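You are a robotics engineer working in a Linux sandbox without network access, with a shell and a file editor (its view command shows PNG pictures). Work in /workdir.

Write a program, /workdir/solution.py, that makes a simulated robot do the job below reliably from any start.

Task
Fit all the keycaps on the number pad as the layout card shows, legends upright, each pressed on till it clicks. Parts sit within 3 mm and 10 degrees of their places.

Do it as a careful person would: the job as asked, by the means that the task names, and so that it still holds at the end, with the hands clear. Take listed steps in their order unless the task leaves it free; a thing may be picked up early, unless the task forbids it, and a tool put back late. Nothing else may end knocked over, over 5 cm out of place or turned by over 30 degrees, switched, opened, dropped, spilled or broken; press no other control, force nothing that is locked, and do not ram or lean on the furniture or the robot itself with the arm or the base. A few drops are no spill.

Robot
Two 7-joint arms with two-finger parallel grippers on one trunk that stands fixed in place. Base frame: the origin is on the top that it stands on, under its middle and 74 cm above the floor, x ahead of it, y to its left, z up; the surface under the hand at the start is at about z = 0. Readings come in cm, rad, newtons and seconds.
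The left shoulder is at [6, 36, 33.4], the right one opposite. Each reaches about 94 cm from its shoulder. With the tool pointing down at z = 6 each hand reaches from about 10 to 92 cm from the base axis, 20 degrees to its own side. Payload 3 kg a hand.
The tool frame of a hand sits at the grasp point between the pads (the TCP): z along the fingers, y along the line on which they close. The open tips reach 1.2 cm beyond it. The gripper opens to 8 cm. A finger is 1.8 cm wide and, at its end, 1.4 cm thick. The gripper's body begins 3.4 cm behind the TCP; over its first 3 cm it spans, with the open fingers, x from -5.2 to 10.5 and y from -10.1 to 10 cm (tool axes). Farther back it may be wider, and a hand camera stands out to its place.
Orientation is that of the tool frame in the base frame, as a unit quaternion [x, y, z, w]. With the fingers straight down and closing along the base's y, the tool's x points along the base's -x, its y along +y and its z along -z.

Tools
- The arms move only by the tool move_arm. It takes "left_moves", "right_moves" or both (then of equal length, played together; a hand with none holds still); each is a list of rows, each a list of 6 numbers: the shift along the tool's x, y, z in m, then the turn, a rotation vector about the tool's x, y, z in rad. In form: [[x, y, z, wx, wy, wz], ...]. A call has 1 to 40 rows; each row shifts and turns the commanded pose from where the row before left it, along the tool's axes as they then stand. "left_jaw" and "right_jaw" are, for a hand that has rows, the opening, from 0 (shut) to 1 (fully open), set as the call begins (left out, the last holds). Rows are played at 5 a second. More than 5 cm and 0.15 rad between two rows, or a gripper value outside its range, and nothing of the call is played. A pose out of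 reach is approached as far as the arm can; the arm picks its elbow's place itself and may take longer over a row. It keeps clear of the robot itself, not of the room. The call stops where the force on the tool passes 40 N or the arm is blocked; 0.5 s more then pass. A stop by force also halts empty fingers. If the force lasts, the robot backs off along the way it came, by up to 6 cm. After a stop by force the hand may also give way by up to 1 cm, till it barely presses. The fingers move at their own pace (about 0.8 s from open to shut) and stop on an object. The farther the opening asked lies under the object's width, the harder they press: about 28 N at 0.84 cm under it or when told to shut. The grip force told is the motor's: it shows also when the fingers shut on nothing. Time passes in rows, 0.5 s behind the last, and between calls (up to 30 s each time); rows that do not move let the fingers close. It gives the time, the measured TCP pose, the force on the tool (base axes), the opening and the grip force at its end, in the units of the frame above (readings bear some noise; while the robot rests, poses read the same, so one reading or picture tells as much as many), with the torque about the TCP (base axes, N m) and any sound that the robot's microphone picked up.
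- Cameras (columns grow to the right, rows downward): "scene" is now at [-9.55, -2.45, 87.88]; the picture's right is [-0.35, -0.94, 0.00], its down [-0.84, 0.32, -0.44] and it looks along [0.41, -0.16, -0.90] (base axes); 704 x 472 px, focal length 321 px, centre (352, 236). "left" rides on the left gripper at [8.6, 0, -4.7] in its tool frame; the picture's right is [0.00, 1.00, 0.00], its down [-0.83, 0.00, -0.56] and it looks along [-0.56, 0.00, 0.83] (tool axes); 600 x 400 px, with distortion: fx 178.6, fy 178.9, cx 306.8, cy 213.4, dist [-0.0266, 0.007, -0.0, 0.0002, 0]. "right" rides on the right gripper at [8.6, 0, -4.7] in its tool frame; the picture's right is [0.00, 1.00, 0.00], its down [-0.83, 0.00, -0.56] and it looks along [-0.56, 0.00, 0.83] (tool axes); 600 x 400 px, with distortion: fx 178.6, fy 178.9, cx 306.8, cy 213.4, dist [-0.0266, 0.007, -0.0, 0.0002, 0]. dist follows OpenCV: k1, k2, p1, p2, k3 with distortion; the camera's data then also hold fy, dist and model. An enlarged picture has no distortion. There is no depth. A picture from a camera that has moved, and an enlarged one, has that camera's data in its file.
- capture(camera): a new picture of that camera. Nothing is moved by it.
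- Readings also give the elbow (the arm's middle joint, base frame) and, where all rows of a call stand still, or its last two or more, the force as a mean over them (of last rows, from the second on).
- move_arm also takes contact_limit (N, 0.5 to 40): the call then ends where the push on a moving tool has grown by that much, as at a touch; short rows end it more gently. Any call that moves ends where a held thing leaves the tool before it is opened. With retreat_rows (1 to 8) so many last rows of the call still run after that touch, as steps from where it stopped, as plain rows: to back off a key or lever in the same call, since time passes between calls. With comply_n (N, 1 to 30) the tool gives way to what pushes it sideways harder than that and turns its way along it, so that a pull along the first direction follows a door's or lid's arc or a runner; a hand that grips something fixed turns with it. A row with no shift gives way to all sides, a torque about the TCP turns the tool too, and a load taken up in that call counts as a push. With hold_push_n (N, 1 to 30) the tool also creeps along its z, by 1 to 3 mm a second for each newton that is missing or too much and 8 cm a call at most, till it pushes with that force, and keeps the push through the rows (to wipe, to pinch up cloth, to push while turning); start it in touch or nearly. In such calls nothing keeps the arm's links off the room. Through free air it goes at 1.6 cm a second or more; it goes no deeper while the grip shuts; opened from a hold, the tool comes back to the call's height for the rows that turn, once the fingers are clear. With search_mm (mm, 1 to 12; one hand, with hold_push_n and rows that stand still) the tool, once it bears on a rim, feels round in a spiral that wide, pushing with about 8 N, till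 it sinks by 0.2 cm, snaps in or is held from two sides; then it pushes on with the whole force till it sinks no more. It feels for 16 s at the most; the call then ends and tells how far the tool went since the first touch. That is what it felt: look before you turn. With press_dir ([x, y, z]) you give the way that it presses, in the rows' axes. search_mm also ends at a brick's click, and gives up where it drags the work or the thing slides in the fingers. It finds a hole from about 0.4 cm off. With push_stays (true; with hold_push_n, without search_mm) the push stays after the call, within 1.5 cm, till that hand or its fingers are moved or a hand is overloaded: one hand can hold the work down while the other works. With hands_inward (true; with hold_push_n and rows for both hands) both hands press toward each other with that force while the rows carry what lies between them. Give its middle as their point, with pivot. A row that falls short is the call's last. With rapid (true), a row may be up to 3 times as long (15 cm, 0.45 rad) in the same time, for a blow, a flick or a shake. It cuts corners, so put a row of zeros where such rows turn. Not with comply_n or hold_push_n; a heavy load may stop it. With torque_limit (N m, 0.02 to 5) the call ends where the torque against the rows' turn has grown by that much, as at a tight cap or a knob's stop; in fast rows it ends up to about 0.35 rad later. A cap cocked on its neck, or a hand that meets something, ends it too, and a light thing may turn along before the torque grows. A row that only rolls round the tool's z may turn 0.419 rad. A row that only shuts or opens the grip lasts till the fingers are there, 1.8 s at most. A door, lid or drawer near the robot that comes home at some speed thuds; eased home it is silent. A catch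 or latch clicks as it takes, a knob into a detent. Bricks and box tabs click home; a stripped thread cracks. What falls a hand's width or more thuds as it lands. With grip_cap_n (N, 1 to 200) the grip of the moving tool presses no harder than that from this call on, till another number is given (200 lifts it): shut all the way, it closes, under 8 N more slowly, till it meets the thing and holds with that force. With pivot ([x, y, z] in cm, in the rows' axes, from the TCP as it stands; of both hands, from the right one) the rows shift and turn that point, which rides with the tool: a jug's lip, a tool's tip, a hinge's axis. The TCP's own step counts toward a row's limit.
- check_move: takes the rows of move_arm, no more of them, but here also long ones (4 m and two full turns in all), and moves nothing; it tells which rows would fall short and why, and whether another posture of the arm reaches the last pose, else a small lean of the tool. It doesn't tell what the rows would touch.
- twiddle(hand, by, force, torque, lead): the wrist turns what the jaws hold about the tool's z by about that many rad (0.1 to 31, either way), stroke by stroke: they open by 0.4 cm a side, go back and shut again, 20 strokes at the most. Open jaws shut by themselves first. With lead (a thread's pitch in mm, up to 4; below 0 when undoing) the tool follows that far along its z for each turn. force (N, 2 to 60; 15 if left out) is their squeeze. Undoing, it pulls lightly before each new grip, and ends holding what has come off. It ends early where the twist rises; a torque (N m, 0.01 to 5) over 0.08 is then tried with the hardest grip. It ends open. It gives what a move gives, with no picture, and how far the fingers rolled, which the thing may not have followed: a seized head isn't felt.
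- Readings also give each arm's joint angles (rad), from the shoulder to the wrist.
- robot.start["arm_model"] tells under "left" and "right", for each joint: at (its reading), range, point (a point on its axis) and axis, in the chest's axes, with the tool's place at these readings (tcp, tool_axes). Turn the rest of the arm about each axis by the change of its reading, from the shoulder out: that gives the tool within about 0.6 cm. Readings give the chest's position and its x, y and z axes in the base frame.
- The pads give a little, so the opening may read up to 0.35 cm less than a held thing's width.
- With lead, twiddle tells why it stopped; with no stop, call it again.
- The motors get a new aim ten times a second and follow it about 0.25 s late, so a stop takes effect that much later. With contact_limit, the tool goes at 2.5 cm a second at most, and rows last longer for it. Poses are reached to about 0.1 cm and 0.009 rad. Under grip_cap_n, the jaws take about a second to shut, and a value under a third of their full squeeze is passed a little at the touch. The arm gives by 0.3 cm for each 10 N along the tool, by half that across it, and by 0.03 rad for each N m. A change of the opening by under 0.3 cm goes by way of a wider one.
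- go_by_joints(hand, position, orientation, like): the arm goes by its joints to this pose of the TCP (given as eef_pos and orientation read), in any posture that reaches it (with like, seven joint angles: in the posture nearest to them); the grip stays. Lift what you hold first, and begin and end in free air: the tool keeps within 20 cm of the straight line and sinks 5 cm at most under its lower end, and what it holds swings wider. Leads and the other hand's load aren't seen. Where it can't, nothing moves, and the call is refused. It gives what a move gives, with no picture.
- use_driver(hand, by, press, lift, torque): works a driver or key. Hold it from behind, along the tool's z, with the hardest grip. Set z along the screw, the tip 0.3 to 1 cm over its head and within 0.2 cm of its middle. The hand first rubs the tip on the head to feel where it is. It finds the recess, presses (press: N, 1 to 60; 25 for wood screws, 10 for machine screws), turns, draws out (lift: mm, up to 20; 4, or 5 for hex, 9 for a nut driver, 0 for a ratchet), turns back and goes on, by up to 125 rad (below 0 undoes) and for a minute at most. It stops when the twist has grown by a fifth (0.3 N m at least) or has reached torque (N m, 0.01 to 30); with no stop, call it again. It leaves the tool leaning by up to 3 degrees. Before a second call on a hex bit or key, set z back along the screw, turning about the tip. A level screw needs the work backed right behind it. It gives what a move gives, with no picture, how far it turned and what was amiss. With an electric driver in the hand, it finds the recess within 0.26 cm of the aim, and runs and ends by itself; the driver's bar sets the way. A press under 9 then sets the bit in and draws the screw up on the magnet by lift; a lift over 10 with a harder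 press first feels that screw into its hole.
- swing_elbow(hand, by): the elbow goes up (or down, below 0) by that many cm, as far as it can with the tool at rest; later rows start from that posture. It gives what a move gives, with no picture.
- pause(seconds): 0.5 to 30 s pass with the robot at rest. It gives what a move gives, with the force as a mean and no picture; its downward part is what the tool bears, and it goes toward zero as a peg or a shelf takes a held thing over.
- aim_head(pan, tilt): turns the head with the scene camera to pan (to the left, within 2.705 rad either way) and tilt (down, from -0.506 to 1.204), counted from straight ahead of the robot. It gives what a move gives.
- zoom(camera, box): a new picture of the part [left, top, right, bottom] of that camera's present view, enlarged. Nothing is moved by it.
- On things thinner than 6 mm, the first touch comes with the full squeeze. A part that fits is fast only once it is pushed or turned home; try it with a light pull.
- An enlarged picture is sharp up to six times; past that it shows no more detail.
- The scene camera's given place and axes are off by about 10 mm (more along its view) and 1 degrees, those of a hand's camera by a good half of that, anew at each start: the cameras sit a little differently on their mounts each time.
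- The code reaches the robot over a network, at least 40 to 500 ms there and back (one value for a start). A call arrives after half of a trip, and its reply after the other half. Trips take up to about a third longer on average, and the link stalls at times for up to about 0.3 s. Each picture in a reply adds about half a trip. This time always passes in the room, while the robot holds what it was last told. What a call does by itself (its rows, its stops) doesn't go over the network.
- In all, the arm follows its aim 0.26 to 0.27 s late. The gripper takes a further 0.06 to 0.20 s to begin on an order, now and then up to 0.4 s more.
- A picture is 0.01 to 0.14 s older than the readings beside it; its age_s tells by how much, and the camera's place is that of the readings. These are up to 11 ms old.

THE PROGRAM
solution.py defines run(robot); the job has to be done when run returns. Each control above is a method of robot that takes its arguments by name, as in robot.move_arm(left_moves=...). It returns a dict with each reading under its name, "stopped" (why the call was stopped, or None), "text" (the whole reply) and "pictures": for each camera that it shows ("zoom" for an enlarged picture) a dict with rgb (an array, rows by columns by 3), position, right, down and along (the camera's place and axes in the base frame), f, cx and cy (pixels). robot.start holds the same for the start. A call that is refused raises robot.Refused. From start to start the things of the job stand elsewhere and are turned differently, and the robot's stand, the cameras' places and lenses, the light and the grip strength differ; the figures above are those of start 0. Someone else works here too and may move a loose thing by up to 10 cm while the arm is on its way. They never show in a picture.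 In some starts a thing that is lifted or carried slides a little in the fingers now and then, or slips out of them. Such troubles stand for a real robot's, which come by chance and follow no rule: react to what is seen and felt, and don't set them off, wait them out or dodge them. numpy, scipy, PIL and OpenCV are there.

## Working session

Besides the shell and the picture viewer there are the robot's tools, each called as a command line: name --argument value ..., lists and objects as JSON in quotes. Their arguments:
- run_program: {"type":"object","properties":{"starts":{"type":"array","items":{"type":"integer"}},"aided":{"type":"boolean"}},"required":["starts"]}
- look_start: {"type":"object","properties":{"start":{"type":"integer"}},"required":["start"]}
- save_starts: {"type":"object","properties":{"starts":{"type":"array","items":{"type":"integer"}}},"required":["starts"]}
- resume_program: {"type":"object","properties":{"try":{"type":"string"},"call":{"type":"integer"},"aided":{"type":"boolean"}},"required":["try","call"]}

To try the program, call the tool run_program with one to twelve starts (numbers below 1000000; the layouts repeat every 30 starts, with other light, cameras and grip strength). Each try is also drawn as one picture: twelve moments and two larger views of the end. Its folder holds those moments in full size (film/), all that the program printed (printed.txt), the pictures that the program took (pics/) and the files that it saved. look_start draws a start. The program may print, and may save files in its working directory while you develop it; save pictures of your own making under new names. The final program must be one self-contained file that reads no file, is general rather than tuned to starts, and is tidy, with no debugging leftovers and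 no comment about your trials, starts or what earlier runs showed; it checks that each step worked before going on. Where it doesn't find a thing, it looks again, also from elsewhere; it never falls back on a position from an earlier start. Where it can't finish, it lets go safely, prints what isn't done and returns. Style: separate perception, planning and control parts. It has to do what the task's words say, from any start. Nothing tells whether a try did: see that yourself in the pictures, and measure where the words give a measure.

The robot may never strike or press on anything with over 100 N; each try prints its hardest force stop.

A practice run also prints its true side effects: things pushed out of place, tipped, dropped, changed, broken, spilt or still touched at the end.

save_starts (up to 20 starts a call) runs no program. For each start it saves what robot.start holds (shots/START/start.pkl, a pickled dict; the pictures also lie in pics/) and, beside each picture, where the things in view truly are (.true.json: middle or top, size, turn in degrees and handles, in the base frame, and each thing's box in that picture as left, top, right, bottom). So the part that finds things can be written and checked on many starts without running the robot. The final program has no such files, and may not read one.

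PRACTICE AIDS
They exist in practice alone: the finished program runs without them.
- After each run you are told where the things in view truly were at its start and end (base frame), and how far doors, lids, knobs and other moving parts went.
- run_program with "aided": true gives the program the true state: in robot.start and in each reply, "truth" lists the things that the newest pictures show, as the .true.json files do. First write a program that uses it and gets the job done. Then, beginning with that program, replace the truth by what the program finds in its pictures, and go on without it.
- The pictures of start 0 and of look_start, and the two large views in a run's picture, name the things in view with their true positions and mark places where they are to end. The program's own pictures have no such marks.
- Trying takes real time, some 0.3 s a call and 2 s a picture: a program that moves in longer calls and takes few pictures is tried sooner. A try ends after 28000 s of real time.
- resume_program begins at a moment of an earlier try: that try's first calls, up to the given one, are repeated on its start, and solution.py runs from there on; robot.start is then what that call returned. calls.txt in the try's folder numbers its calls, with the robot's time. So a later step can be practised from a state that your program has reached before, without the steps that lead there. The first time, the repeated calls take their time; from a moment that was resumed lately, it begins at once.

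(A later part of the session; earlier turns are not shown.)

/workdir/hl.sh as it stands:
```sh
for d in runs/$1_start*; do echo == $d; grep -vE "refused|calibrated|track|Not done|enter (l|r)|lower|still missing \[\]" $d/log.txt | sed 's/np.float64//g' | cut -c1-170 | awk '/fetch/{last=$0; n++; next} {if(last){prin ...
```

run_program --starts '[14,17,9,13,20,3]' --aided true

```text
start 14: the program ran to its end; ended at 448 s after 284 calls; force stops 0; side effects: none; picture: runs/038_start14/film.png
truly, at the start (base frame, cm): number pad middle [27.8, 8.5, 1.1], turned -90.0 degrees; num lock keycap middle [18.2, 7.9, 0.6], turned 147.0 degrees; slash keycap middle [17.3, 33.9, 0.6], turned -18.0 degrees; star keycap middle [16.7, -10.6, 0.6], turned -21.0 degrees; minus keycap middle [12.5, 2.3, 0.6], turned -154.0 degrees; seven keycap middle [34.6, -13.4, 1.0], turned -173.0 degrees; eight keycap middle [4.2, 22.0, 0.6], turned 78.0 degrees; nine keycap middle [45.6, 34.1, 0.6], turned 55.0 degrees; plus keycap middle [13.9, -2.5, 0.6], turned 30.0 degrees; four keycap middle [30.2, -23.0, 0.6], turned -57.0 degrees; five keycap middle [30.8, 18.0, 1.0], turned -161.0 degrees; six keycap middle [40.3, 7.6, 0.6], turned 28.0 degrees; one keycap middle [28.1, 21.7, 1.0], turned 64.0 degrees; two keycap middle [38.0, 12.9, 0.6], turned -27.0 degrees; three keycap middle [28.2, 37.3, 0.6], turned 57.0 degrees; enter keycap middle [34.6, 30.2, 1.0], turned -172.0 degrees
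truly, at the end (base frame, cm): number pad middle [27.8, 8.5, 1.1], turned -90.0 degrees; num lock keycap middle [18.2, 7.9, 0.6], turned 147.0 degrees; slash keycap middle [31.2, 9.5, 2.8], turned -89.0 degrees; star keycap middle [16.7, -10.6, 0.6], turned -21.0 degrees; minus keycap middle [12.5, 2.3, 0.6], turned -154.0 degrees; seven keycap middle [34.6, -13.4, 1.0], turned -173.0 degrees; eight keycap middle [29.3, 9.5, 2.8], turned -90.0 degrees; nine keycap middle [45.6, 34.1, 0.6], turned 55.0 degrees; plus keycap middle [13.9, -2.5, 0.6], turned 30.0 degrees; four keycap middle [30.2, -23.0, 0.6], turned -57.0 degrees; five keycap middle [30.8, 18.0, 1.0], turned -161.0 degrees; six keycap middle [40.3, 7.6, 0.6], turned 28.0 degrees; one keycap middle [28.1, 21.7, 1.0], turned 64.0 degrees; two keycap middle [38.0, 12.9, 0.6], turned -27.0 degrees; three keycap middle [28.2, 37.3, 0.6], turned 57.0 degrees; enter keycap middle [34.6, 30.2, 1.0], turned -172.0 degrees
2 events; [284 p51 448s] All the caps are fitted.
[284 p51 448s] real 589

start 17: the program ran to its end; ended at 339 s after 180 calls; force stops 0; side effects: none; picture: runs/038_start17/film.png
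truly, at the start (base frame, cm): number pad middle [27.8, 3.5, 1.1], turned -90.0 degrees; num lock keycap middle [17.8, 35.8, 0.6], turned 34.0 degrees; slash keycap middle [45.0, 30.2, 0.6], turned -85.0 degrees; star keycap middle [18.9, -24.5, 0.6], turned 11.0 degrees; minus keycap middle [38.2, 3.9, 0.6], turned -136.0 degrees; seven keycap middle [33.4, -17.5, 1.0], turned -173.0 degrees; nine keycap middle [42.9, 19.1, 0.6], turned 159.0 degrees; plus keycap middle [15.4, -3.4, 0.6], turned 14.0 degrees; six keycap middle [13.3, 7.1, 0.6], turned 58.0 degrees; one keycap middle [40.0, 13.0, 0.6], turned -169.0 degrees; two keycap middle [42.3, 2.7, 0.6], turned -13.0 degrees; three keycap middle [36.5, 24.7, 1.0], turned 77.0 degrees; enter keycap middle [26.3, 18.9, 1.0], turned -96.0 degrees; zero keycap middle [23.3, -12.6, 1.0], turned -86.0 degrees; dot keycap middle [33.5, 34.1, 0.6], turned -9.0 degrees; layout card middle [56.3, 5.9, 13.3], turned -92.0 degrees
truly, at the end (base frame, cm): number pad middle [27.8, 3.5, 1.1], turned -90.0 degrees; num lock keycap middle [31.2, 6.4, 2.8], turned -88.0 degrees; slash keycap middle [45.0, 30.2, 0.6], turned -85.0 degrees; star keycap middle [18.9, -24.5, 0.6], turned 11.0 degrees; minus keycap middle [38.2, 3.9, 0.6], turned -136.0 degrees; seven keycap middle [33.4, -17.5, 1.0], turned -173.0 degrees; eight keycap middle [34.4, -30.0, 0.6], turned -150.0 degrees; nine keycap middle [42.9, 19.1, 0.6], turned 159.0 degrees; plus keycap middle [15.4, -3.4, 0.6], turned 14.0 degrees; four keycap middle [31.8, -25.0, 0.6], turned 43.0 degrees; five keycap middle [22.9, 13.1, 1.0], turned -114.0 degrees; six keycap middle [13.3, 7.1, 0.6], turned 58.0 degrees; one keycap middle [40.0, 13.0, 0.6], turned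 -169.0 degrees; two keycap middle [42.3, 2.7, 0.6], turned -13.0 degrees; three keycap middle [36.5, 24.7, 1.0], turned 77.0 degrees; enter keycap middle [26.3, 18.9, 1.0], turned -96.0 degrees
2 events; [180 p39 339s] All the caps are fitted.
[180 p39 339s] real 408

start 9: the program ran to its end; ended at 507 s after 273 calls; force stops 0; side effects: none; picture: runs/038_start9/film.png
truly, at the start (base frame, cm): number pad middle [27.8, 3.5, 1.1], turned -90.0 degrees; num lock keycap middle [37.2, 25.0, 1.0], turned 177.0 degrees; slash keycap middle [19.5, -1.4, 0.6], turned -85.0 degrees; star keycap middle [12.0, -25.5, 0.6], turned 123.0 degrees; minus keycap middle [12.7, -2.0, 0.6], turned -138.0 degrees; seven keycap middle [34.6, -18.4, 1.0], turned -173.0 degrees; eight keycap middle [36.5, -14.1, 1.0], turned -136.0 degrees; nine keycap middle [42.6, 11.5, 0.6], turned 56.0 degrees; plus keycap middle [7.4, -7.3, 0.6], turned -138.0 degrees; four keycap middle [16.2, -11.6, 0.6], turned -63.0 degrees; five keycap middle [37.8, 9.2, 0.6], turned 66.0 degrees; six keycap middle [23.2, 19.8, 1.0], turned 39.0 degrees; one keycap middle [28.9, 31.8, 0.6], turned 166.0 degrees; two keycap middle [44.2, -16.3, 0.6], turned 12.0 degrees; three keycap middle [3.8, 24.8, 0.6], turned 99.0 degrees; enter keycap middle [17.0, 5.1, 0.6], turned 167.0 degrees
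truly, at the end (base frame, cm): number pad middle [27.8, 3.5, 1.1], turned -90.0 degrees; num lock keycap middle [37.2, 25.0, 1.0], turned 177.0 degrees; slash keycap middle [19.5, -1.4, 0.6], turned -85.0 degrees; star keycap middle [31.2, 2.5, 2.8], turned -90.0 degrees; minus keycap middle [12.7, -2.0, 0.6], turned -138.0 degrees; seven keycap middle [34.6, -18.4, 1.0], turned -173.0 degrees; eight keycap middle [36.5, -14.1, 1.0], turned -136.0 degrees; nine keycap middle [42.6, 11.5, 0.6], turned 56.0 degrees; plus keycap middle [28.4, 0.6, 2.8], turned -90.0 degrees; four keycap middle [16.2, -11.6, 0.6], turned -63.0 degrees; five keycap middle [37.8, 9.2, 0.6], turned 66.0 degrees; six keycap middle [23.2, 19.8, 1.0], turned 39.0 degrees; one keycap middle [28.9, 31.8, 0.6], turned 166.0 degrees; two keycap middle [44.2, -16.3, 0.6], turned 12.0 degrees; three keycap middle [25.5, 2.5, 2.8], turned -90.0 degrees; enter keycap middle [17.0, 5.1, 0.6], turned 167.0 degrees
0 events; [273 p47 506s] All the caps are fitted.
[273 p47 506s] real 603

start 13: the program ran to its end; ended at 317 s after 149 calls; force stops 0; side effects: none; picture: runs/038_start13/film.png
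truly, at the start (base frame, cm): number pad middle [27.8, 13.5, 1.1], turned -90.0 degrees; num lock keycap middle [11.4, 24.4, 0.6], turned 36.0 degrees; slash keycap middle [17.8, 12.5, 0.6], turned 39.0 degrees; star keycap middle [14.9, 18.6, 0.6], turned -13.0 degrees; minus keycap middle [14.9, 2.7, 0.6], turned 178.0 degrees; seven keycap middle [35.5, -10.9, 1.0], turned -161.0 degrees; eight keycap middle [43.8, 9.8, 0.6], turned -112.0 degrees; nine keycap middle [32.4, 42.7, 0.6], turned 83.0 degrees; plus keycap middle [38.5, 18.1, 0.6], turned -90.0 degrees; four keycap middle [39.6, 11.7, 0.6], turned -168.0 degrees; five keycap middle [29.6, 29.2, 1.0], turned -123.0 degrees; six keycap middle [43.9, 36.4, 0.6], turned 101.0 degrees; one keycap middle [48.4, 40.4, 0.6], turned -169.0 degrees; two keycap middle [14.0, -12.4, 0.6], turned -7.0 degrees; three keycap middle [34.0, 35.4, 1.0], turned -143.0 degrees; enter keycap middle [43.0, 18.2, 0.6], turned 2.0 degrees
truly, at the end (base frame, cm): number pad middle [27.8, 13.5, 1.1], turned -90.0 degrees; num lock keycap middle [31.2, 16.4, 2.8], turned -91.0 degrees; slash keycap middle [17.8, 12.5, 0.6], turned 39.0 degrees; star keycap middle [14.7, 18.8, 0.6], turned -13.0 degrees; minus keycap middle [14.9, 2.7, 0.6], turned 178.0 degrees; seven keycap middle [35.5, -10.9, 1.0], turned -161.0 degrees; eight keycap middle [43.8, 9.8, 0.6], turned -112.0 degrees; nine keycap middle [32.4, 42.7, 0.6], turned 83.0 degrees; plus keycap middle [38.5, 18.1, 0.6], turned -90.0 degrees; four keycap middle [39.6, 11.7, 0.6], turned -168.0 degrees; five keycap middle [29.6, 29.2, 1.0], turned -123.0 degrees; six keycap middle [43.9, 36.4, 0.6], turned 101.0 degrees; one keycap middle [48.4, 40.4, 0.6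], turned -169.0 degrees; two keycap middle [14.0, -12.4, 0.6], turned -7.0 degrees; three keycap middle [34.0, 35.4, 1.0], turned -143.0 degrees; enter keycap middle [43.0, 18.2, 0.6], turned 2.0 degrees
0 events; [149 p37 317s] All the caps are fitted.
[149 p37 317s] real 353

start 20: the program ran to its end; ended at 265 s after 191 calls; force stops 0; side effects: none; picture: runs/038_start20/film.png
truly, at the start (base frame, cm): number pad middle [27.8, 3.5, 1.1], turned -90.0 degrees; num lock keycap middle [31.9, 32.9, 0.6], turned -75.0 degrees; slash keycap middle [36.4, 4.4, 0.6], turned 164.0 degrees; star keycap middle [17.2, -14.8, 0.6], turned 169.0 degrees; minus keycap middle [14.3, -2.7, 0.6], turned 27.0 degrees; seven keycap middle [37.5, -19.8, 1.0], turned -169.0 degrees; eight keycap middle [23.2, -32.0, 0.6], turned 95.0 degrees; nine keycap middle [15.1, 26.8, 0.6], turned -106.0 degrees; plus keycap middle [22.1, -21.8, 0.6], turned 173.0 degrees; four keycap middle [33.7, -16.5, 1.0], turned -46.0 degrees; five keycap middle [24.5, 25.4, 1.0], turned -141.0 degrees; six keycap middle [20.4, 32.9, 0.6], turned 105.0 degrees; one keycap middle [13.9, 10.5, 0.6], turned -19.0 degrees; two keycap middle [11.7, 4.0, 0.6], turned -98.0 degrees; three keycap middle [41.0, 5.5, 0.6], turned -98.0 degrees; enter keycap middle [42.0, -0.2, 0.6], turned 11.0 degrees
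truly, at the end (base frame, cm): number pad middle [27.8, 3.5, 1.1], turned -90.0 degrees; num lock keycap middle [31.9, 32.9, 0.6], turned -75.0 degrees; slash keycap middle [36.4, 4.4, 0.6], turned 164.0 degrees; star keycap middle [17.2, -14.8, 0.6], turned 169.0 degrees; minus keycap middle [14.3, -2.7, 0.6], turned 27.0 degrees; seven keycap middle [37.5, -19.8, 1.0], turned -169.0 degrees; eight keycap middle [23.2, -32.0, 0.6], turned 95.0 degrees; nine keycap middle [9.9, -9.2, 0.6], turned -51.0 degrees; plus keycap middle [22.1, -21.8, 0.6], turned 173.0 degrees; four keycap middle [33.7, -16.5, 1.0], turned -46.0 degrees; five keycap middle [24.5, 25.4, 1.0], turned -141.0 degrees; six keycap middle [20.4, 32.9, 0.6], turned 105.0 degrees; one keycap middle [13.9, 10.5, 0.6], turned -19.0 degrees; two keycap middle [11.7, 4.0, 0.6], turned -98.0 degrees; three keycap middle [41.0, 5.5, 0.6], turned -98.0 degrees; enter keycap middle [42.0, -0.2, 0.6], turned 11.0 degrees
1 events; [191 p56 265s] All the caps are fitted.
[191 p56 265s] real 344

start 3: the program ran to its end; ended at 117 s after 78 calls; force stops 0; side effects: none; picture: runs/038_start3/film.png
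truly, at the start (base frame, cm): number pad middle [27.8, -6.5, 1.1], turned -90.0 degrees; num lock keycap middle [43.3, 16.7, 0.6], turned -31.0 degrees; slash keycap middle [15.3, -11.7, 0.6], turned -159.0 degrees; star keycap middle [17.3, -31.0, 0.6], turned -57.0 degrees; minus keycap middle [36.8, -11.3, 0.6], turned -138.0 degrees; seven keycap middle [34.2, -28.4, 1.0], turned -175.0 degrees; eight keycap middle [44.5, -30.4, 0.6], turned -11.0 degrees; nine keycap middle [38.0, -6.3, 0.6], turned 137.0 degrees; plus keycap middle [42.1, -21.0, 0.6], turned -173.0 degrees; four keycap middle [31.5, -36.9, 0.6], turned -158.0 degrees; five keycap middle [14.6, 2.3, 0.6], turned 137.0 degrees; six keycap middle [42.6, -8.5, 0.6], turned -168.0 degrees; two keycap middle [39.9, -31.1, 0.6], turned -161.0 degrees; three keycap middle [34.7, 9.1, 1.0], turned -46.0 degrees; enter keycap middle [28.1, 4.2, 1.0], turned 12.0 degrees; zero keycap middle [24.2, -23.2, 1.0], turned -88.0 degrees
truly, at the end (base frame, cm): number pad middle [27.8, -6.5, 1.1], turned -90.0 degrees; num lock keycap middle [43.3, 16.7, 0.6], turned -31.0 degrees; slash keycap middle [15.3, -11.7, 0.6], turned -159.0 degrees; star keycap middle [17.3, -31.0, 0.6], turned -57.0 degrees; minus keycap middle [36.8, -11.3, 0.6], turned -138.0 degrees; seven keycap middle [34.2, -28.4, 1.0], turned -175.0 degrees; eight keycap middle [44.5, -30.4, 0.6], turned -11.0 degrees; nine keycap middle [38.0, -6.3, 0.6], turned 137.0 degrees; plus keycap middle [42.1, -21.0, 0.6], turned -173.0 degrees; four keycap middle [31.5, -36.9, 0.6], turned -158.0 degrees; five keycap middle [14.6, 2.3, 0.6], turned 137.0 degrees; six keycap middle [42.6, -8.5, 0.6], turned -168.0 degrees; one keycap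 middle [24.1, 21.9, 0.6], turned -79.0 degrees; two keycap middle [39.9, -31.1, 0.6], turned -161.0 degrees; three keycap middle [34.7, 9.1, 1.0], turned -46.0 degrees; enter keycap middle [28.1, 4.2, 1.0], turned 12.0 degrees
te-packages/scipy/optimize/_lsq/least_squares.py", line 263, in __call__
    return self.f(x, *self.args, **self.kwargs)
           ~~~~~~^^^^^^^^^^^^^^^^^^^^^^^^^^^^^^
  File "solution.py", line 479, in misfit
    gaps = [view.correct(numbers[:7]).locate(list(stems.values()), STEM_LEVEL)
            ~~~~~~~~~~~~~~~~~~~~~~~~~~~~~~~~^^^^^^^^^^^^^^^^^^^^^^^^^^^^^^^^^^
  File "solution.py", line 67, in locate
    flat = (np.asarray(pixels, float) - self.centre) / self.f
            ~~~~~~~~~~~~~~~~~~~~~~~~~~^~~~~~~~~~~~~
ValueError: operands could not be broadcast together with shapes (0,) (2,) 

0 events; 
[78 p29 117s] real 124
```

```bash
cd /workdir && sh hl.sh 038
```

```text
== runs/038_start13
[81 p30 137s] fetch right num lock [11.4, 24.5, 0.6] 36 tilt 0 (300, 43, 2.38, -0.2, [-0.9, 2.36], 1.5, 'push') (1)
[104 p32 213s] fetch left num lock [10.4, 22.7, 0.6] 43 tilt 0 (270, 51, 1.8, -0.2, [-0.9, 0.0], 0, '') (2)
[113 p33 236s]   held [-1.21, 0.0, 1.46] opening 1.55
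[132 p35 279s]   held [-0.93, 0.0, 1.94] opening 1.41
[148 p37 314s] hard ['num lock'] left []
== runs/038_start14
[110 p30 104s] fetch right eight [4.1, 22.0, 0.6] 78 tilt 0 (150, 41, 2.38, -0.2, [-0.9, -2.36], 0, 'push') (6)
[126 p32 142s] fetch right eight [5.8, 20.8, 0.6] 72 tilt 0 (0, -14, 1.8, -0.1, [0.71, 0.0], 0, '') (1)
[134 p33 161s]   held [0.8, 0.0, 1.71] opening 1.52
[154 p35 192s]   held [-1.0, 0.0, 1.92] opening 1.42
[183 p38 247s] fetch left slash [17.3, 33.9, 0.6] -18 tilt 0 (330, 51, 2.38, -0.2, [-0.65, -2.36], 1.5, 'push') (1)
[197 p40 280s] fetch left slash [18.1, 35.3, 0.6] -20 tilt 0 (330, 51, 2.38, -0.2, [-0.65, -2.36], 1.5, 'push') (1)
[203 p41 297s] !! setback: a finger met something
[209 p42 306s] fetch left slash [18.1, 35.3, 0.6] -20 tilt 0 (330, 47, 2.38, -0.2, [-0.63, -2.36], 1.5, 'push') (1)
[215 p43 322s] !! setback: a finger met something
[221 p44 332s] fetch left slash [18.1, 35.3, 0.6] -20 tilt 0 (330, 43, 2.38, -0.2, [-0.61, -2.36], 1.5, 'push') (1)
[234 p46 364s] fetch left slash [19.3, 36.7, 0.6] -27 tilt 0 (0, 43, 1.8, -0.16, [-0.9, -2.65], 0, '') (1)
[241 p47 385s]   held [-1.04, 0.0, 1.5] opening 1.56
[264 p49 420s]   held [-0.82, -0.0, 1.94] opening 1.37
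[283 p51 445s] hard ['slash', 'eight'] left []
== runs/038_start17
[82 p30 123s] !! STOP stopped in row 2 (left hand): the arm was blocked (arm near the other arm); the commanded 
[91 p30 146s] fetch left num lock [17.8, 35.8, 0.6] 34 tilt 0 (285, 43, 2.15, -0.16, [-0.61, -2.48], 1.5, 'push') (1)
[112 p32 204s] fetch right num lock [19.3, 37.4, 0.6] 44 tilt 0 (285, 36, 2.15, 0.12, [-0.9, -2.48], 0.7, 'push') (1)
[130 p34 237s] fetch right num lock [20.6, 38.8, 0.6] 41 tilt 0 (150, -14, 2.38, -0.1, [0.71, 0.0], 0, '') (1)
[138 p35 265s]   held [0.9, -0.0, 1.73] opening 1.54
[158 p37 304s]   held [-0.96, -0.0, 1.89] opening 1.42
[162 p38 310s] !! STOP stopped in row 3 (right hand): the held thing left the tool; the commanded pose is now the
[179 p39 337s] hard ['num lock'] left []
== runs/038_start20
[81 p30 104s] fetch right nine [15.1, 26.8, 0.6] -105 tilt 0 (105, 41, 2.15, -0.2, [-0.9, 2.48], 1.5, 'push') (1)
[96 p32 146s] fetch right nine [14.8, 24.6, 0.6] -101 tilt 0 (90, 43, 1.8, -0.2, [-0.9, 0.0], 0, '') (1)
[103 p33 165s]   held [-1.13, -0.0, 1.44] opening 1.56
[123 p35 197s] !! setback: the fingers did not close on the cap as planned
[141 p40 213s]   stray nine 5 1536 inf None
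[189 p56 261s] hard ['nine'] left ['nine']
== runs/038_start3
== runs/038_start9
[102 p30 156s] fetch left three [3.7, 24.9, 0.6] 99 tilt 0 (180, 55, 1.8, -0.15, [-0.67, 1.33], 0.7, '') (21)
[110 p31 178s]   held [-0.99, -0.0, 1.74] opening 1.57
[138 p33 238s]   held [-0.93, -0.0, 1.91] opening 1.41
[160 p36 273s] fetch right star [12.0, -25.6, 0.6] 123 tilt 0 (270, 55, 1.8, -0.15, [-0.9, -1.33], 0.7, '') (1)
[168 p37 297s]   held [-1.2, 0.0, 1.41] opening 1.55
[189 p39 334s]   held [-0.87, -0.0, 1.92] opening 1.41
[221 p42 397s] fetch left plus [7.4, -7.4, 0.6] -138 tilt 0 (90, 32, 1.8, -0.2, [-0.9, 0.0], 0, '') (1)
[228 p43 417s]   held [-1.08, 0.0, 1.54] opening 1.54
[256 p45 476s]   held [-1.0, 0.0, 1.91] opening 1.4
[272 p47 504s] hard ['star', 'three', 'plus'] left []
```

```bash
cd /workdir && ls && wc -l src/* && cat build.sh
```

```text
__pycache__
an1.py
an2.py
build.sh
cal.pkl
dat.py
dev.py
geo1.py
geo2.py
guardD.npy
hl.sh
lay.py
lib0.py
lib1.py
mont.py
ob.pkl
old
pics
pl.py
plot.py
pv.py
rf.py
rp.py
runs
shots
sight.pkl
sm.py
solution.py
src
start0
v1.py
v10.py
v11.py
v12.py
v13.py
v14.py
v15.py
v16.py
v17.py
v18.py
v19.py
v2.py
v20.py
v21.py
v22.py
v23.py
v24.py
v25.py
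v26.py
v27.py
v28.py
v29.py
v3.py
v30.py
v4.py
v5.py
v6.py
v7.py
v8.py
v9.py
x1.npy
    73 src/devtail.py
    36 src/p0.py
   326 src/p1.py
   195 src/p1b.py
   100 src/p1c.py
   448 src/p2.py
   715 src/p3.py
    34 src/x1.py
    20 src/x2.py
    29 src/x3.py
    56 src/x4.py
    10 src/x5.py
    23 src/x6.py
  2065 total
cd /workdir; cat src/p0.py src/p1.py src/p1b.py src/p1c.py src/p2.py src/p3.py > solution.py
[ "$1" = dev ] && cat src/devtail.py >> solution.py
python3 -m py_compile solution.py && wc -l solution.py
```

```bash
cd /workdir && cat src/p0.py src/p1.py
```

```text
"""Fit the keycaps on the number pad as the layout card shows.

Lengths are in cm and angles in degrees, in the robot's base frame, unless a name says otherwise.
"""
import re
from contextlib import suppress
from dataclasses import dataclass, replace
from itertools import product

import cv2
import numpy as np
from scipy.optimize import least_squares, linear_sum_assignment
from scipy.spatial.transform import Rotation

# ======================================================================================
# The parts
# ======================================================================================

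KEY_PITCH = 1.905
# Each key's first column and row, width and height on the pad's grid of 4 by 5.
GRID = ([(c, r, 1, 1) for r in range(4) for c in range(3)]
        + [(3, 0, 1, 1), (3, 1, 1, 2), (3, 3, 1, 2), (0, 4, 2, 1), (2, 4, 1, 1)])
# Each key's middle in the pad's frame: x to the right, y toward the name.
KEY_XY = KEY_PITCH * np.array([(c + w / 2 - 2, 2.5 - r - h / 2) for c, r, w, h in GRID])
KEYS = range(len(GRID))
CAP_BASE, CAP_TOP, CAP_HEIGHT = 1.8, 1.33, 1.14
TRAY_SIDE, TRAY_FLOOR = 18.0, 0.4


def spin(yaw):
    return Rotation.from_euler('z', yaw, degrees=True)


def wrap(angle, period=360):
    return (angle + period / 2) % period - period / 2


# ======================================================================================
# Perception
# ======================================================================================

class View:
    """A picture with its pinhole camera; `error` corrects the camera's stated mounting."""

    def __init__(self, picture, error=None):
        self.picture = picture
        self.rgb = np.asarray(picture['rgb'])[..., :3]
        self.centre = np.array([picture['cx'], picture['cy']], float)
        self.correct(np.zeros(7) if error is None else error)
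        self.grey = cv2.GaussianBlur(self.rgb.mean(2).astype(np.float32), (0, 0), 0.7)
        self._tints = None

    def correct(self, error):
        """error: shift and turn (rad) in the camera's axes, then the focal length's share."""
        axes = np.array([self.picture[k] for k in ('right', 'down', 'along')], float).T
        self.position = np.array(self.picture['position']) + axes @ error[:3]
        self.axes = axes @ Rotation.from_rotvec(error[3:6]).as_matrix()
        self.f = self.picture['f'] * (1 + error[6])
        return self

    def project(self, points):
        local = (np.asarray(points) - self.position) @ self.axes
        return local[..., :2] / np.maximum(local[..., 2:], 0.1) * self.f + self.centre

    def locate(self, pixels, z):
        """Where the pixels' rays meet the level z."""
        flat = (np.asarray(pixels, float) - self.centre) / self.f
        rays = np.concatenate([flat, np.ones_like(flat[..., :1])], -1) @ self.axes.T
        return self.position + rays * (z - self.position[2]) / np.minimum(rays[..., 2:], -0.02)

    def scale(self, point):
        """Pixels to the cm at a point."""
        return self.f / np.linalg.norm(point - self.position)

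    def shows(self, points, border=2):
        pixels = self.project(points)
        return np.all((pixels > border) & (pixels < np.array(self.rgb.shape[1::-1]) - border), -1)

    def sample(self, image, points):
        pixels = self.project(points).astype(np.float32)
        return cv2.remap(image, pixels[..., 0], pixels[..., 1], cv2.INTER_LINEAR)

    @property
    def tints(self):
        """Redness, blueness and brightness as logarithms, against the work top's grey."""
        if self._tints is None:
            log = np.log(cv2.GaussianBlur(self.rgb.astype(np.float32), (0, 0), 1.0) + 5)
            tints = np.dstack([log[..., 0] - log[..., 1], log[..., 2] - log[..., 1], log.mean(2)])
            rows, columns = np.mgrid[:tints.shape[0]:6, :tints.shape[1]:6]
            ground = self.locate(np.dstack([columns, rows]), 0)
            on_top = (abs(ground[..., 0] - 25) < 21) & (abs(ground[..., 1]) < 42)
            grey = tints[::6, ::6][on_top] if on_top.sum() > 200 else tints.reshape(-1, 3)
            self._tints = tints - np.median(grey, 0).astype(np.float32)
        return self._tints

    def colours(self):
        """Masks of the three colours that the caps come in."""
        red, blue = self.tints[..., 0], self.tints[..., 1]
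        return {'teal': red < -0.25,
                'orange': (red > 0.35) & (blue < -0.15),
                'cream': (red - blue > 0.11) & (red < 0.25) & (red > -0.05) & (blue > -0.5)}


def blobs(mask, least=8):
    """The outlines of a mask's patches."""
    outlines = cv2.findContours(mask.astype(np.uint8), cv2.RETR_CCOMP, cv2.CHAIN_APPROX_NONE)
    if not outlines[0]:
        return []
    return [o[:, 0] for o, link in zip(outlines[0], outlines[1][0])
            if link[3] < 0 and cv2.contourArea(o) >= least]


def middle(outline):
    moments = cv2.moments(cv2.convexHull(outline.astype(np.float32)))
    return np.array([moments['m10'], moments['m01']]) / max(moments['m00'], 1e-9)


def area(view, outline, z):
    """An outline's area in square cm, if it lies at the level z."""
    return cv2.contourArea(view.locate(cv2.convexHull(outline)[:, 0], z)[:, :2].astype(np.float32))


def opened(mask, size):
    return cv2.morphologyEx(mask.astype(np.uint8), cv2.MORPH_OPEN, np.ones((size, size), np.uint8))


def closed(mask, size):
    return cv2.morphologyEx(mask.astype(np.uint8), cv2.MORPH_CLOSE, np.ones((size, size), np.uint8))


# ---- the layout card -----------------------------------------------------------------

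TILE_SCALE = 1.24  # a cm of a cap's top, measured on the card's tiles at the pad's own size
FACE_CELL = 0.03
LEGIBLE = 0.7


@dataclass
class Legend:
    colour: str
    face: np.ndarray


def face_grid(key, margin):
    """Points on the printed part of a cap's top (a long cap's first square), as a picture."""
    reach = np.arange(-19 - margin, 20 + margin) * FACE_CELL
    x, y = np.meshgrid(reach, -reach)
    extra = cap_size(key)
    return np.dstack([x - extra[0] / 2, y + extra[1] / 2, np.full_like(x, CAP_HEIGHT)])


def find_chart(view):
    """The picture box round the card's chart of keys: the largest teal patch with orange."""
    colours = view.colours()
    best = None
    for outline in blobs(closed(colours['teal'] | colours['orange'], 5), 150):
        x, y, w, h = cv2.boundingRect(outline)
        teal, orange = (colours[c][y:y + h, x:x + w].sum() for c in ('teal', 'orange'))
        if 0.15 * teal < orange < 0.5 * teal and 0.8 < h / w < 1.7 and (best is None or teal > best[0]):
            best = teal, (x - 0.1 * w, y - 0.1 * h, x + 1.1 * w, y + 1.1 * h)


def match_grid(seen):
    """The warp from the pad's frame to the tiles' middles, each key's tile, and the worst gap in pixels."""
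    fits = []
    for roll in range(-36, 37, 12):
        guess = spin(roll).apply(np.insert(KEY_XY * [1, -1], 2, 0, 1))[:, :2]
        guess = (guess - guess.mean(0)) / guess.std(0) * seen.std(0) + seen.mean(0)
        for _ in range(4):
            order = linear_sum_assignment(np.linalg.norm(guess[:, None] - seen, axis=2) ** 2)[1]
            warp = cv2.findHomography(KEY_XY, seen[order])[0]
            guess = cv2.perspectiveTransform(KEY_XY[None], warp)[0]
        fits.append((warp, order, np.abs(guess - seen[order]).max()))
    return min(fits, key=lambda fit: fit[2])


def read_chart(view):
    """The look of every key, from a view that the chart fills; None if it can't be read."""
    box = find_chart(view)
    if box is None:
        return None
    light, colours = view.tints[..., 2], view.colours()
    dyed = colours['teal'] | colours['orange']
    colours['cream'] = (light > np.median(light[colours['teal']]) + 0.5) & ~dyed
    inside = light > cv2.medianBlur(light, 5) - 0.04
    tiles = [(cv2.contourArea(cv2.convexHull(o)), middle(o), colour)
             for colour, mask in colours.items() for o in blobs(opened(mask & inside, 3), 300)]
    size = (box[2] - box[0]) * (box[3] - box[1]) / 36
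    tiles = [t for t in tiles if 0.3 * size < t[0] < 2.8 * size
             and box[0] < t[1][0] < box[2] and box[1] < t[1][1] < box[3]]
    if len(tiles) < len(GRID):
        return None
    warp, order, gap = match_grid(np.array([t[1] for t in tiles]))
    if gap > 0.08 * np.sqrt(size):
        return None
    legends = []
    for key in KEYS:
        face = face_grid(key, 0)[..., :2]
        corner = cap_size(key) / 2 * [-1, 1]
        pixels = cv2.perspectiveTransform(KEY_XY[key] + corner + TILE_SCALE * (face - corner), warp)
        pixels = pixels.astype(np.float32)
        legends.append(Legend(tiles[order[key]][2], cv2.remap(view.grey, pixels, None, cv2.INTER_LINEAR)))
    return legends


# ---- keycaps -------------------------------------------------------------------------

def cap_size(key):
    """A cap's extra length along its x and y, over that of a square one."""
    return KEY_PITCH * (np.array(GRID[key][2:]) - 1.0)


def rounded_square(side, extra, radius, z):
    angles = np.radians([q + a for q in (0, 90, 180, 270) for a in (1, 30, 60, 89)])
    arc = np.c_[np.cos(angles), np.sin(angles)]
    return np.c_[np.sign(arc) * ((side + extra) / 2 - radius) + radius * arc, np.full(len(arc), z)]


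def cap_shape(extra):
    """Points whose hull is a cap, about the middle of its base."""
    return np.vstack([rounded_square(CAP_BASE, extra, 0.11, 0), rounded_square(CAP_TOP, extra, 0.2, CAP_HEIGHT)])


def outside(pixels, corners):
    """How far the pixels lie outside the corners' hull."""
    hull = corners[cv2.convexHull(corners.astype(np.float32), returnPoints=False)[:, 0]]
    edges = np.roll(hull, -1, 0) - hull
    normals = np.c_[edges[:, 1], -edges[:, 0]] / (np.linalg.norm(edges, axis=1)[:, None] + 1e-9)
    return (pixels @ normals.T - (hull * normals).sum(1)).max(1)


def trace(view, outline):
    """A patch's outline anew, halfway between its own colour and that round it."""
    x, y, w, h = cv2.boundingRect(outline)
    pad = max(6, min(w, h) // 4)
    x0, y0 = max(x - pad, 0), max(y - pad, 0)
    tints = view.tints[y0:y + h + pad, x0:x + w + pad]
    patch = cv2.fillConvexPoly(np.zeros(tints.shape[:2], np.uint8), cv2.convexHull(outline - [x0, y0]), 1)
    near = cv2.dilate(patch, np.ones((pad, pad), np.uint8))
    if near.all():
        return outline
    own, ground = np.median(tints[patch > 0], 0), np.median(tints[near == 0], 0)
    way = (own - ground)[:2]
    share = (tints[..., :2] - ground[:2]) @ way / (way @ way + 1e-6)
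    core = cv2.erode(patch, np.ones((pad, pad), np.uint8))
    found = blobs(opened(((share > 0.5) & (near > 0) & (tints[..., 2] > own[2] - 0.9)) | (core > 0), 3))
    return max(found, key=cv2.contourArea) + [x0, y0] if found else outline


@dataclass
class Cap:
    """A cap's pose (the middle of its base, and its turn); if it stands upright, also its outline in a view."""
    key: int
    position: np.ndarray
    turn: Rotation
    sighting: tuple = None

    @property
    def yaw(self):
        """Taken from the more level one of its x and y."""
        x, y = self.turn.apply([[1, 0, 0], [0, 1, 0]])
        return np.degrees(np.arctan2(x[1], x[0]) if abs(x[2]) <= abs(y[2]) else np.arctan2(-y[0], y[1]))

    @property
    def middle(self):
        return self.place([0, 0, CAP_HEIGHT / 2])

    @property
    def points(self):
        return self.place(cap_shape(cap_size(self.key)))

    def place(self, points):
        points = np.asarray(points, float)
        return self.turn.apply(points.reshape(-1, 3)).reshape(points.shape) + self.position


def read_legend(view, cap, legend, margin=4):
    """How well the cap's top bears the legend (up to 1), and where that puts the cap."""
    face = view.sample(view.grey, cap.place(face_grid(cap.key, margin)))
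    scores = cv2.matchTemplate(face, legend.face, cv2.TM_CCOEFF_NORMED)
    row, column = np.unravel_index(scores.argmax(), scores.shape)
    return scores.max(), cap.place(np.array([column - margin, margin - row, 0]) * FACE_CELL)


def shows_cap(view, cap, legend):
    """Whether the view shows the cap just where it is thought to be."""
    score, position = read_legend(view, cap, legend, margin=12)
    return score > LEGIBLE and np.linalg.norm(position - cap.position) < 0.17


def cap_outlines(view, colour):
    """Outlines of the patches of that colour that are as large as a cap."""
    scale = view.scale(view.locate(np.array(view.rgb.shape[1::-1]) / 2, 0.6))
    coloured = view.colours()[colour]
    mask = closed(opened(coloured, 2), max(3, int(0.3 * scale)))
    for patch in blobs(mask):
        if cv2.contourArea(patch) < 14 * scale ** 2:
            cv2.fillPoly(mask, [patch], 1)
    outlines = []
    for patch in blobs(opened(mask, max(3, int(0.3 * scale))), 0.4 * scale ** 2):
        if 1.2 < area(view, patch, 0.6) < 14 and view.shows(view.locate(patch, 0.6), 3).all():
            if coloured[cv2.fillPoly(np.zeros_like(mask), [patch], 1) > 0].mean() > 0.6:
                outlines.append(trace(view, patch))
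    return outlines


def fit_cap(cap):
    """The cap, shifted and turned on its level till it fills its outline; and the misfit in cm."""
    view, outline = cap.sighting
    outline, scale = outline[::max(1, len(outline) // 80)].astype(float), view.scale(cap.middle)
    shape = cap_shape(cap_size(cap.key))

    def moved(change):
        return replace(cap, position=cap.position + np.r_[change[:2], 0], turn=spin(change[2]) * cap.turn)

    def misfit(change):
        bleed = change[3]
        return np.r_[outside(outline, view.project(moved(change).place(shape))) / scale - bleed, 2 * bleed]

    fit = least_squares(misfit, np.zeros(4), loss='cauchy', f_scale=0.04, x_scale='jac', max_nfev=30, ftol=1e-4)
    return moved(fit.x), np.percentile(np.abs(fit.fun), 70)


def fit_upright(view, outline, key):
    """An upright cap of that key's size in an outline; which way its legend faces is left open."""
    level = TRAY_FLOOR / 2
    centre, sides, angle = cv2.minAreaRect(view.locate(outline, level + 0.45)[:, :2].astype(np.float32))
    extra = cap_size(key)
    if (sides[0] > sides[1]) != (extra[0] > extra[1]):
        angle += 90
    return min((fit_cap(Cap(key, np.r_[centre, level], spin(angle + off), (view, outline)))
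                for off in ((0,) if extra.any() else (0, 45))), key=lambda fit: fit[1])


def best_reading(view, cap, key, legends):
    """A fitted cap taken for that key: its score, and its pose with the legend's way up."""
    same = np.array_equal(cap_size(key), cap_size(cap.key))
    quarters = range(4) if not cap_size(key).any() else (0, 2) if same else (1, 3)
    trials = [replace(cap, key=key, turn=spin(cap.yaw + 90 * q)) for q in quarters]
    return max(((read_legend(view, trial, legends[key])[0], trial) for trial in trials), key=lambda r: r[0])


def find_caps(views, legends, keys):
    """The upright caps of those keys that the views show, by key."""
    spots = []
    for view in views:
        for colour in {legends[key].colour for key in keys}:
            for outline in cap_outlines(view, colour):
                long = max(cv2.minAreaRect(view.locate(outline, 0.6)[:, :2].astype(np.float32))[1]) > 3.15
                alike = [k for k in KEYS if legends[k].colour == colour and cap_size(k).any() == long]
                cap, misfit = fit_upright(view, outline, alike[0]) if alike else (None, np.inf)
                if misfit < 0.12:
                    readings = {k: best_reading(view, cap, k, legends) for k in alike}
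                    spots.append((max(score for score, _ in readings.values()), cap.position, readings))
    distinct = []
    for spot in sorted(spots, key=lambda spot: -spot[0]):
        if spot[0] > LEGIBLE and all(np.linalg.norm(spot[1] - other[1]) > 1.2 for other in distinct):
            distinct.append(spot)
    scores = np.array([[spot[2].get(k, [0])[0] for k in KEYS] for spot in distinct]).reshape(-1, len(KEYS))
    return {key: distinct[i][2][key][1] for i, key in zip(*linear_sum_assignment(-scores))
            if key in keys and scores[i, key] > max(LEGIBLE, distinct[i][0] - 0.04)}
```

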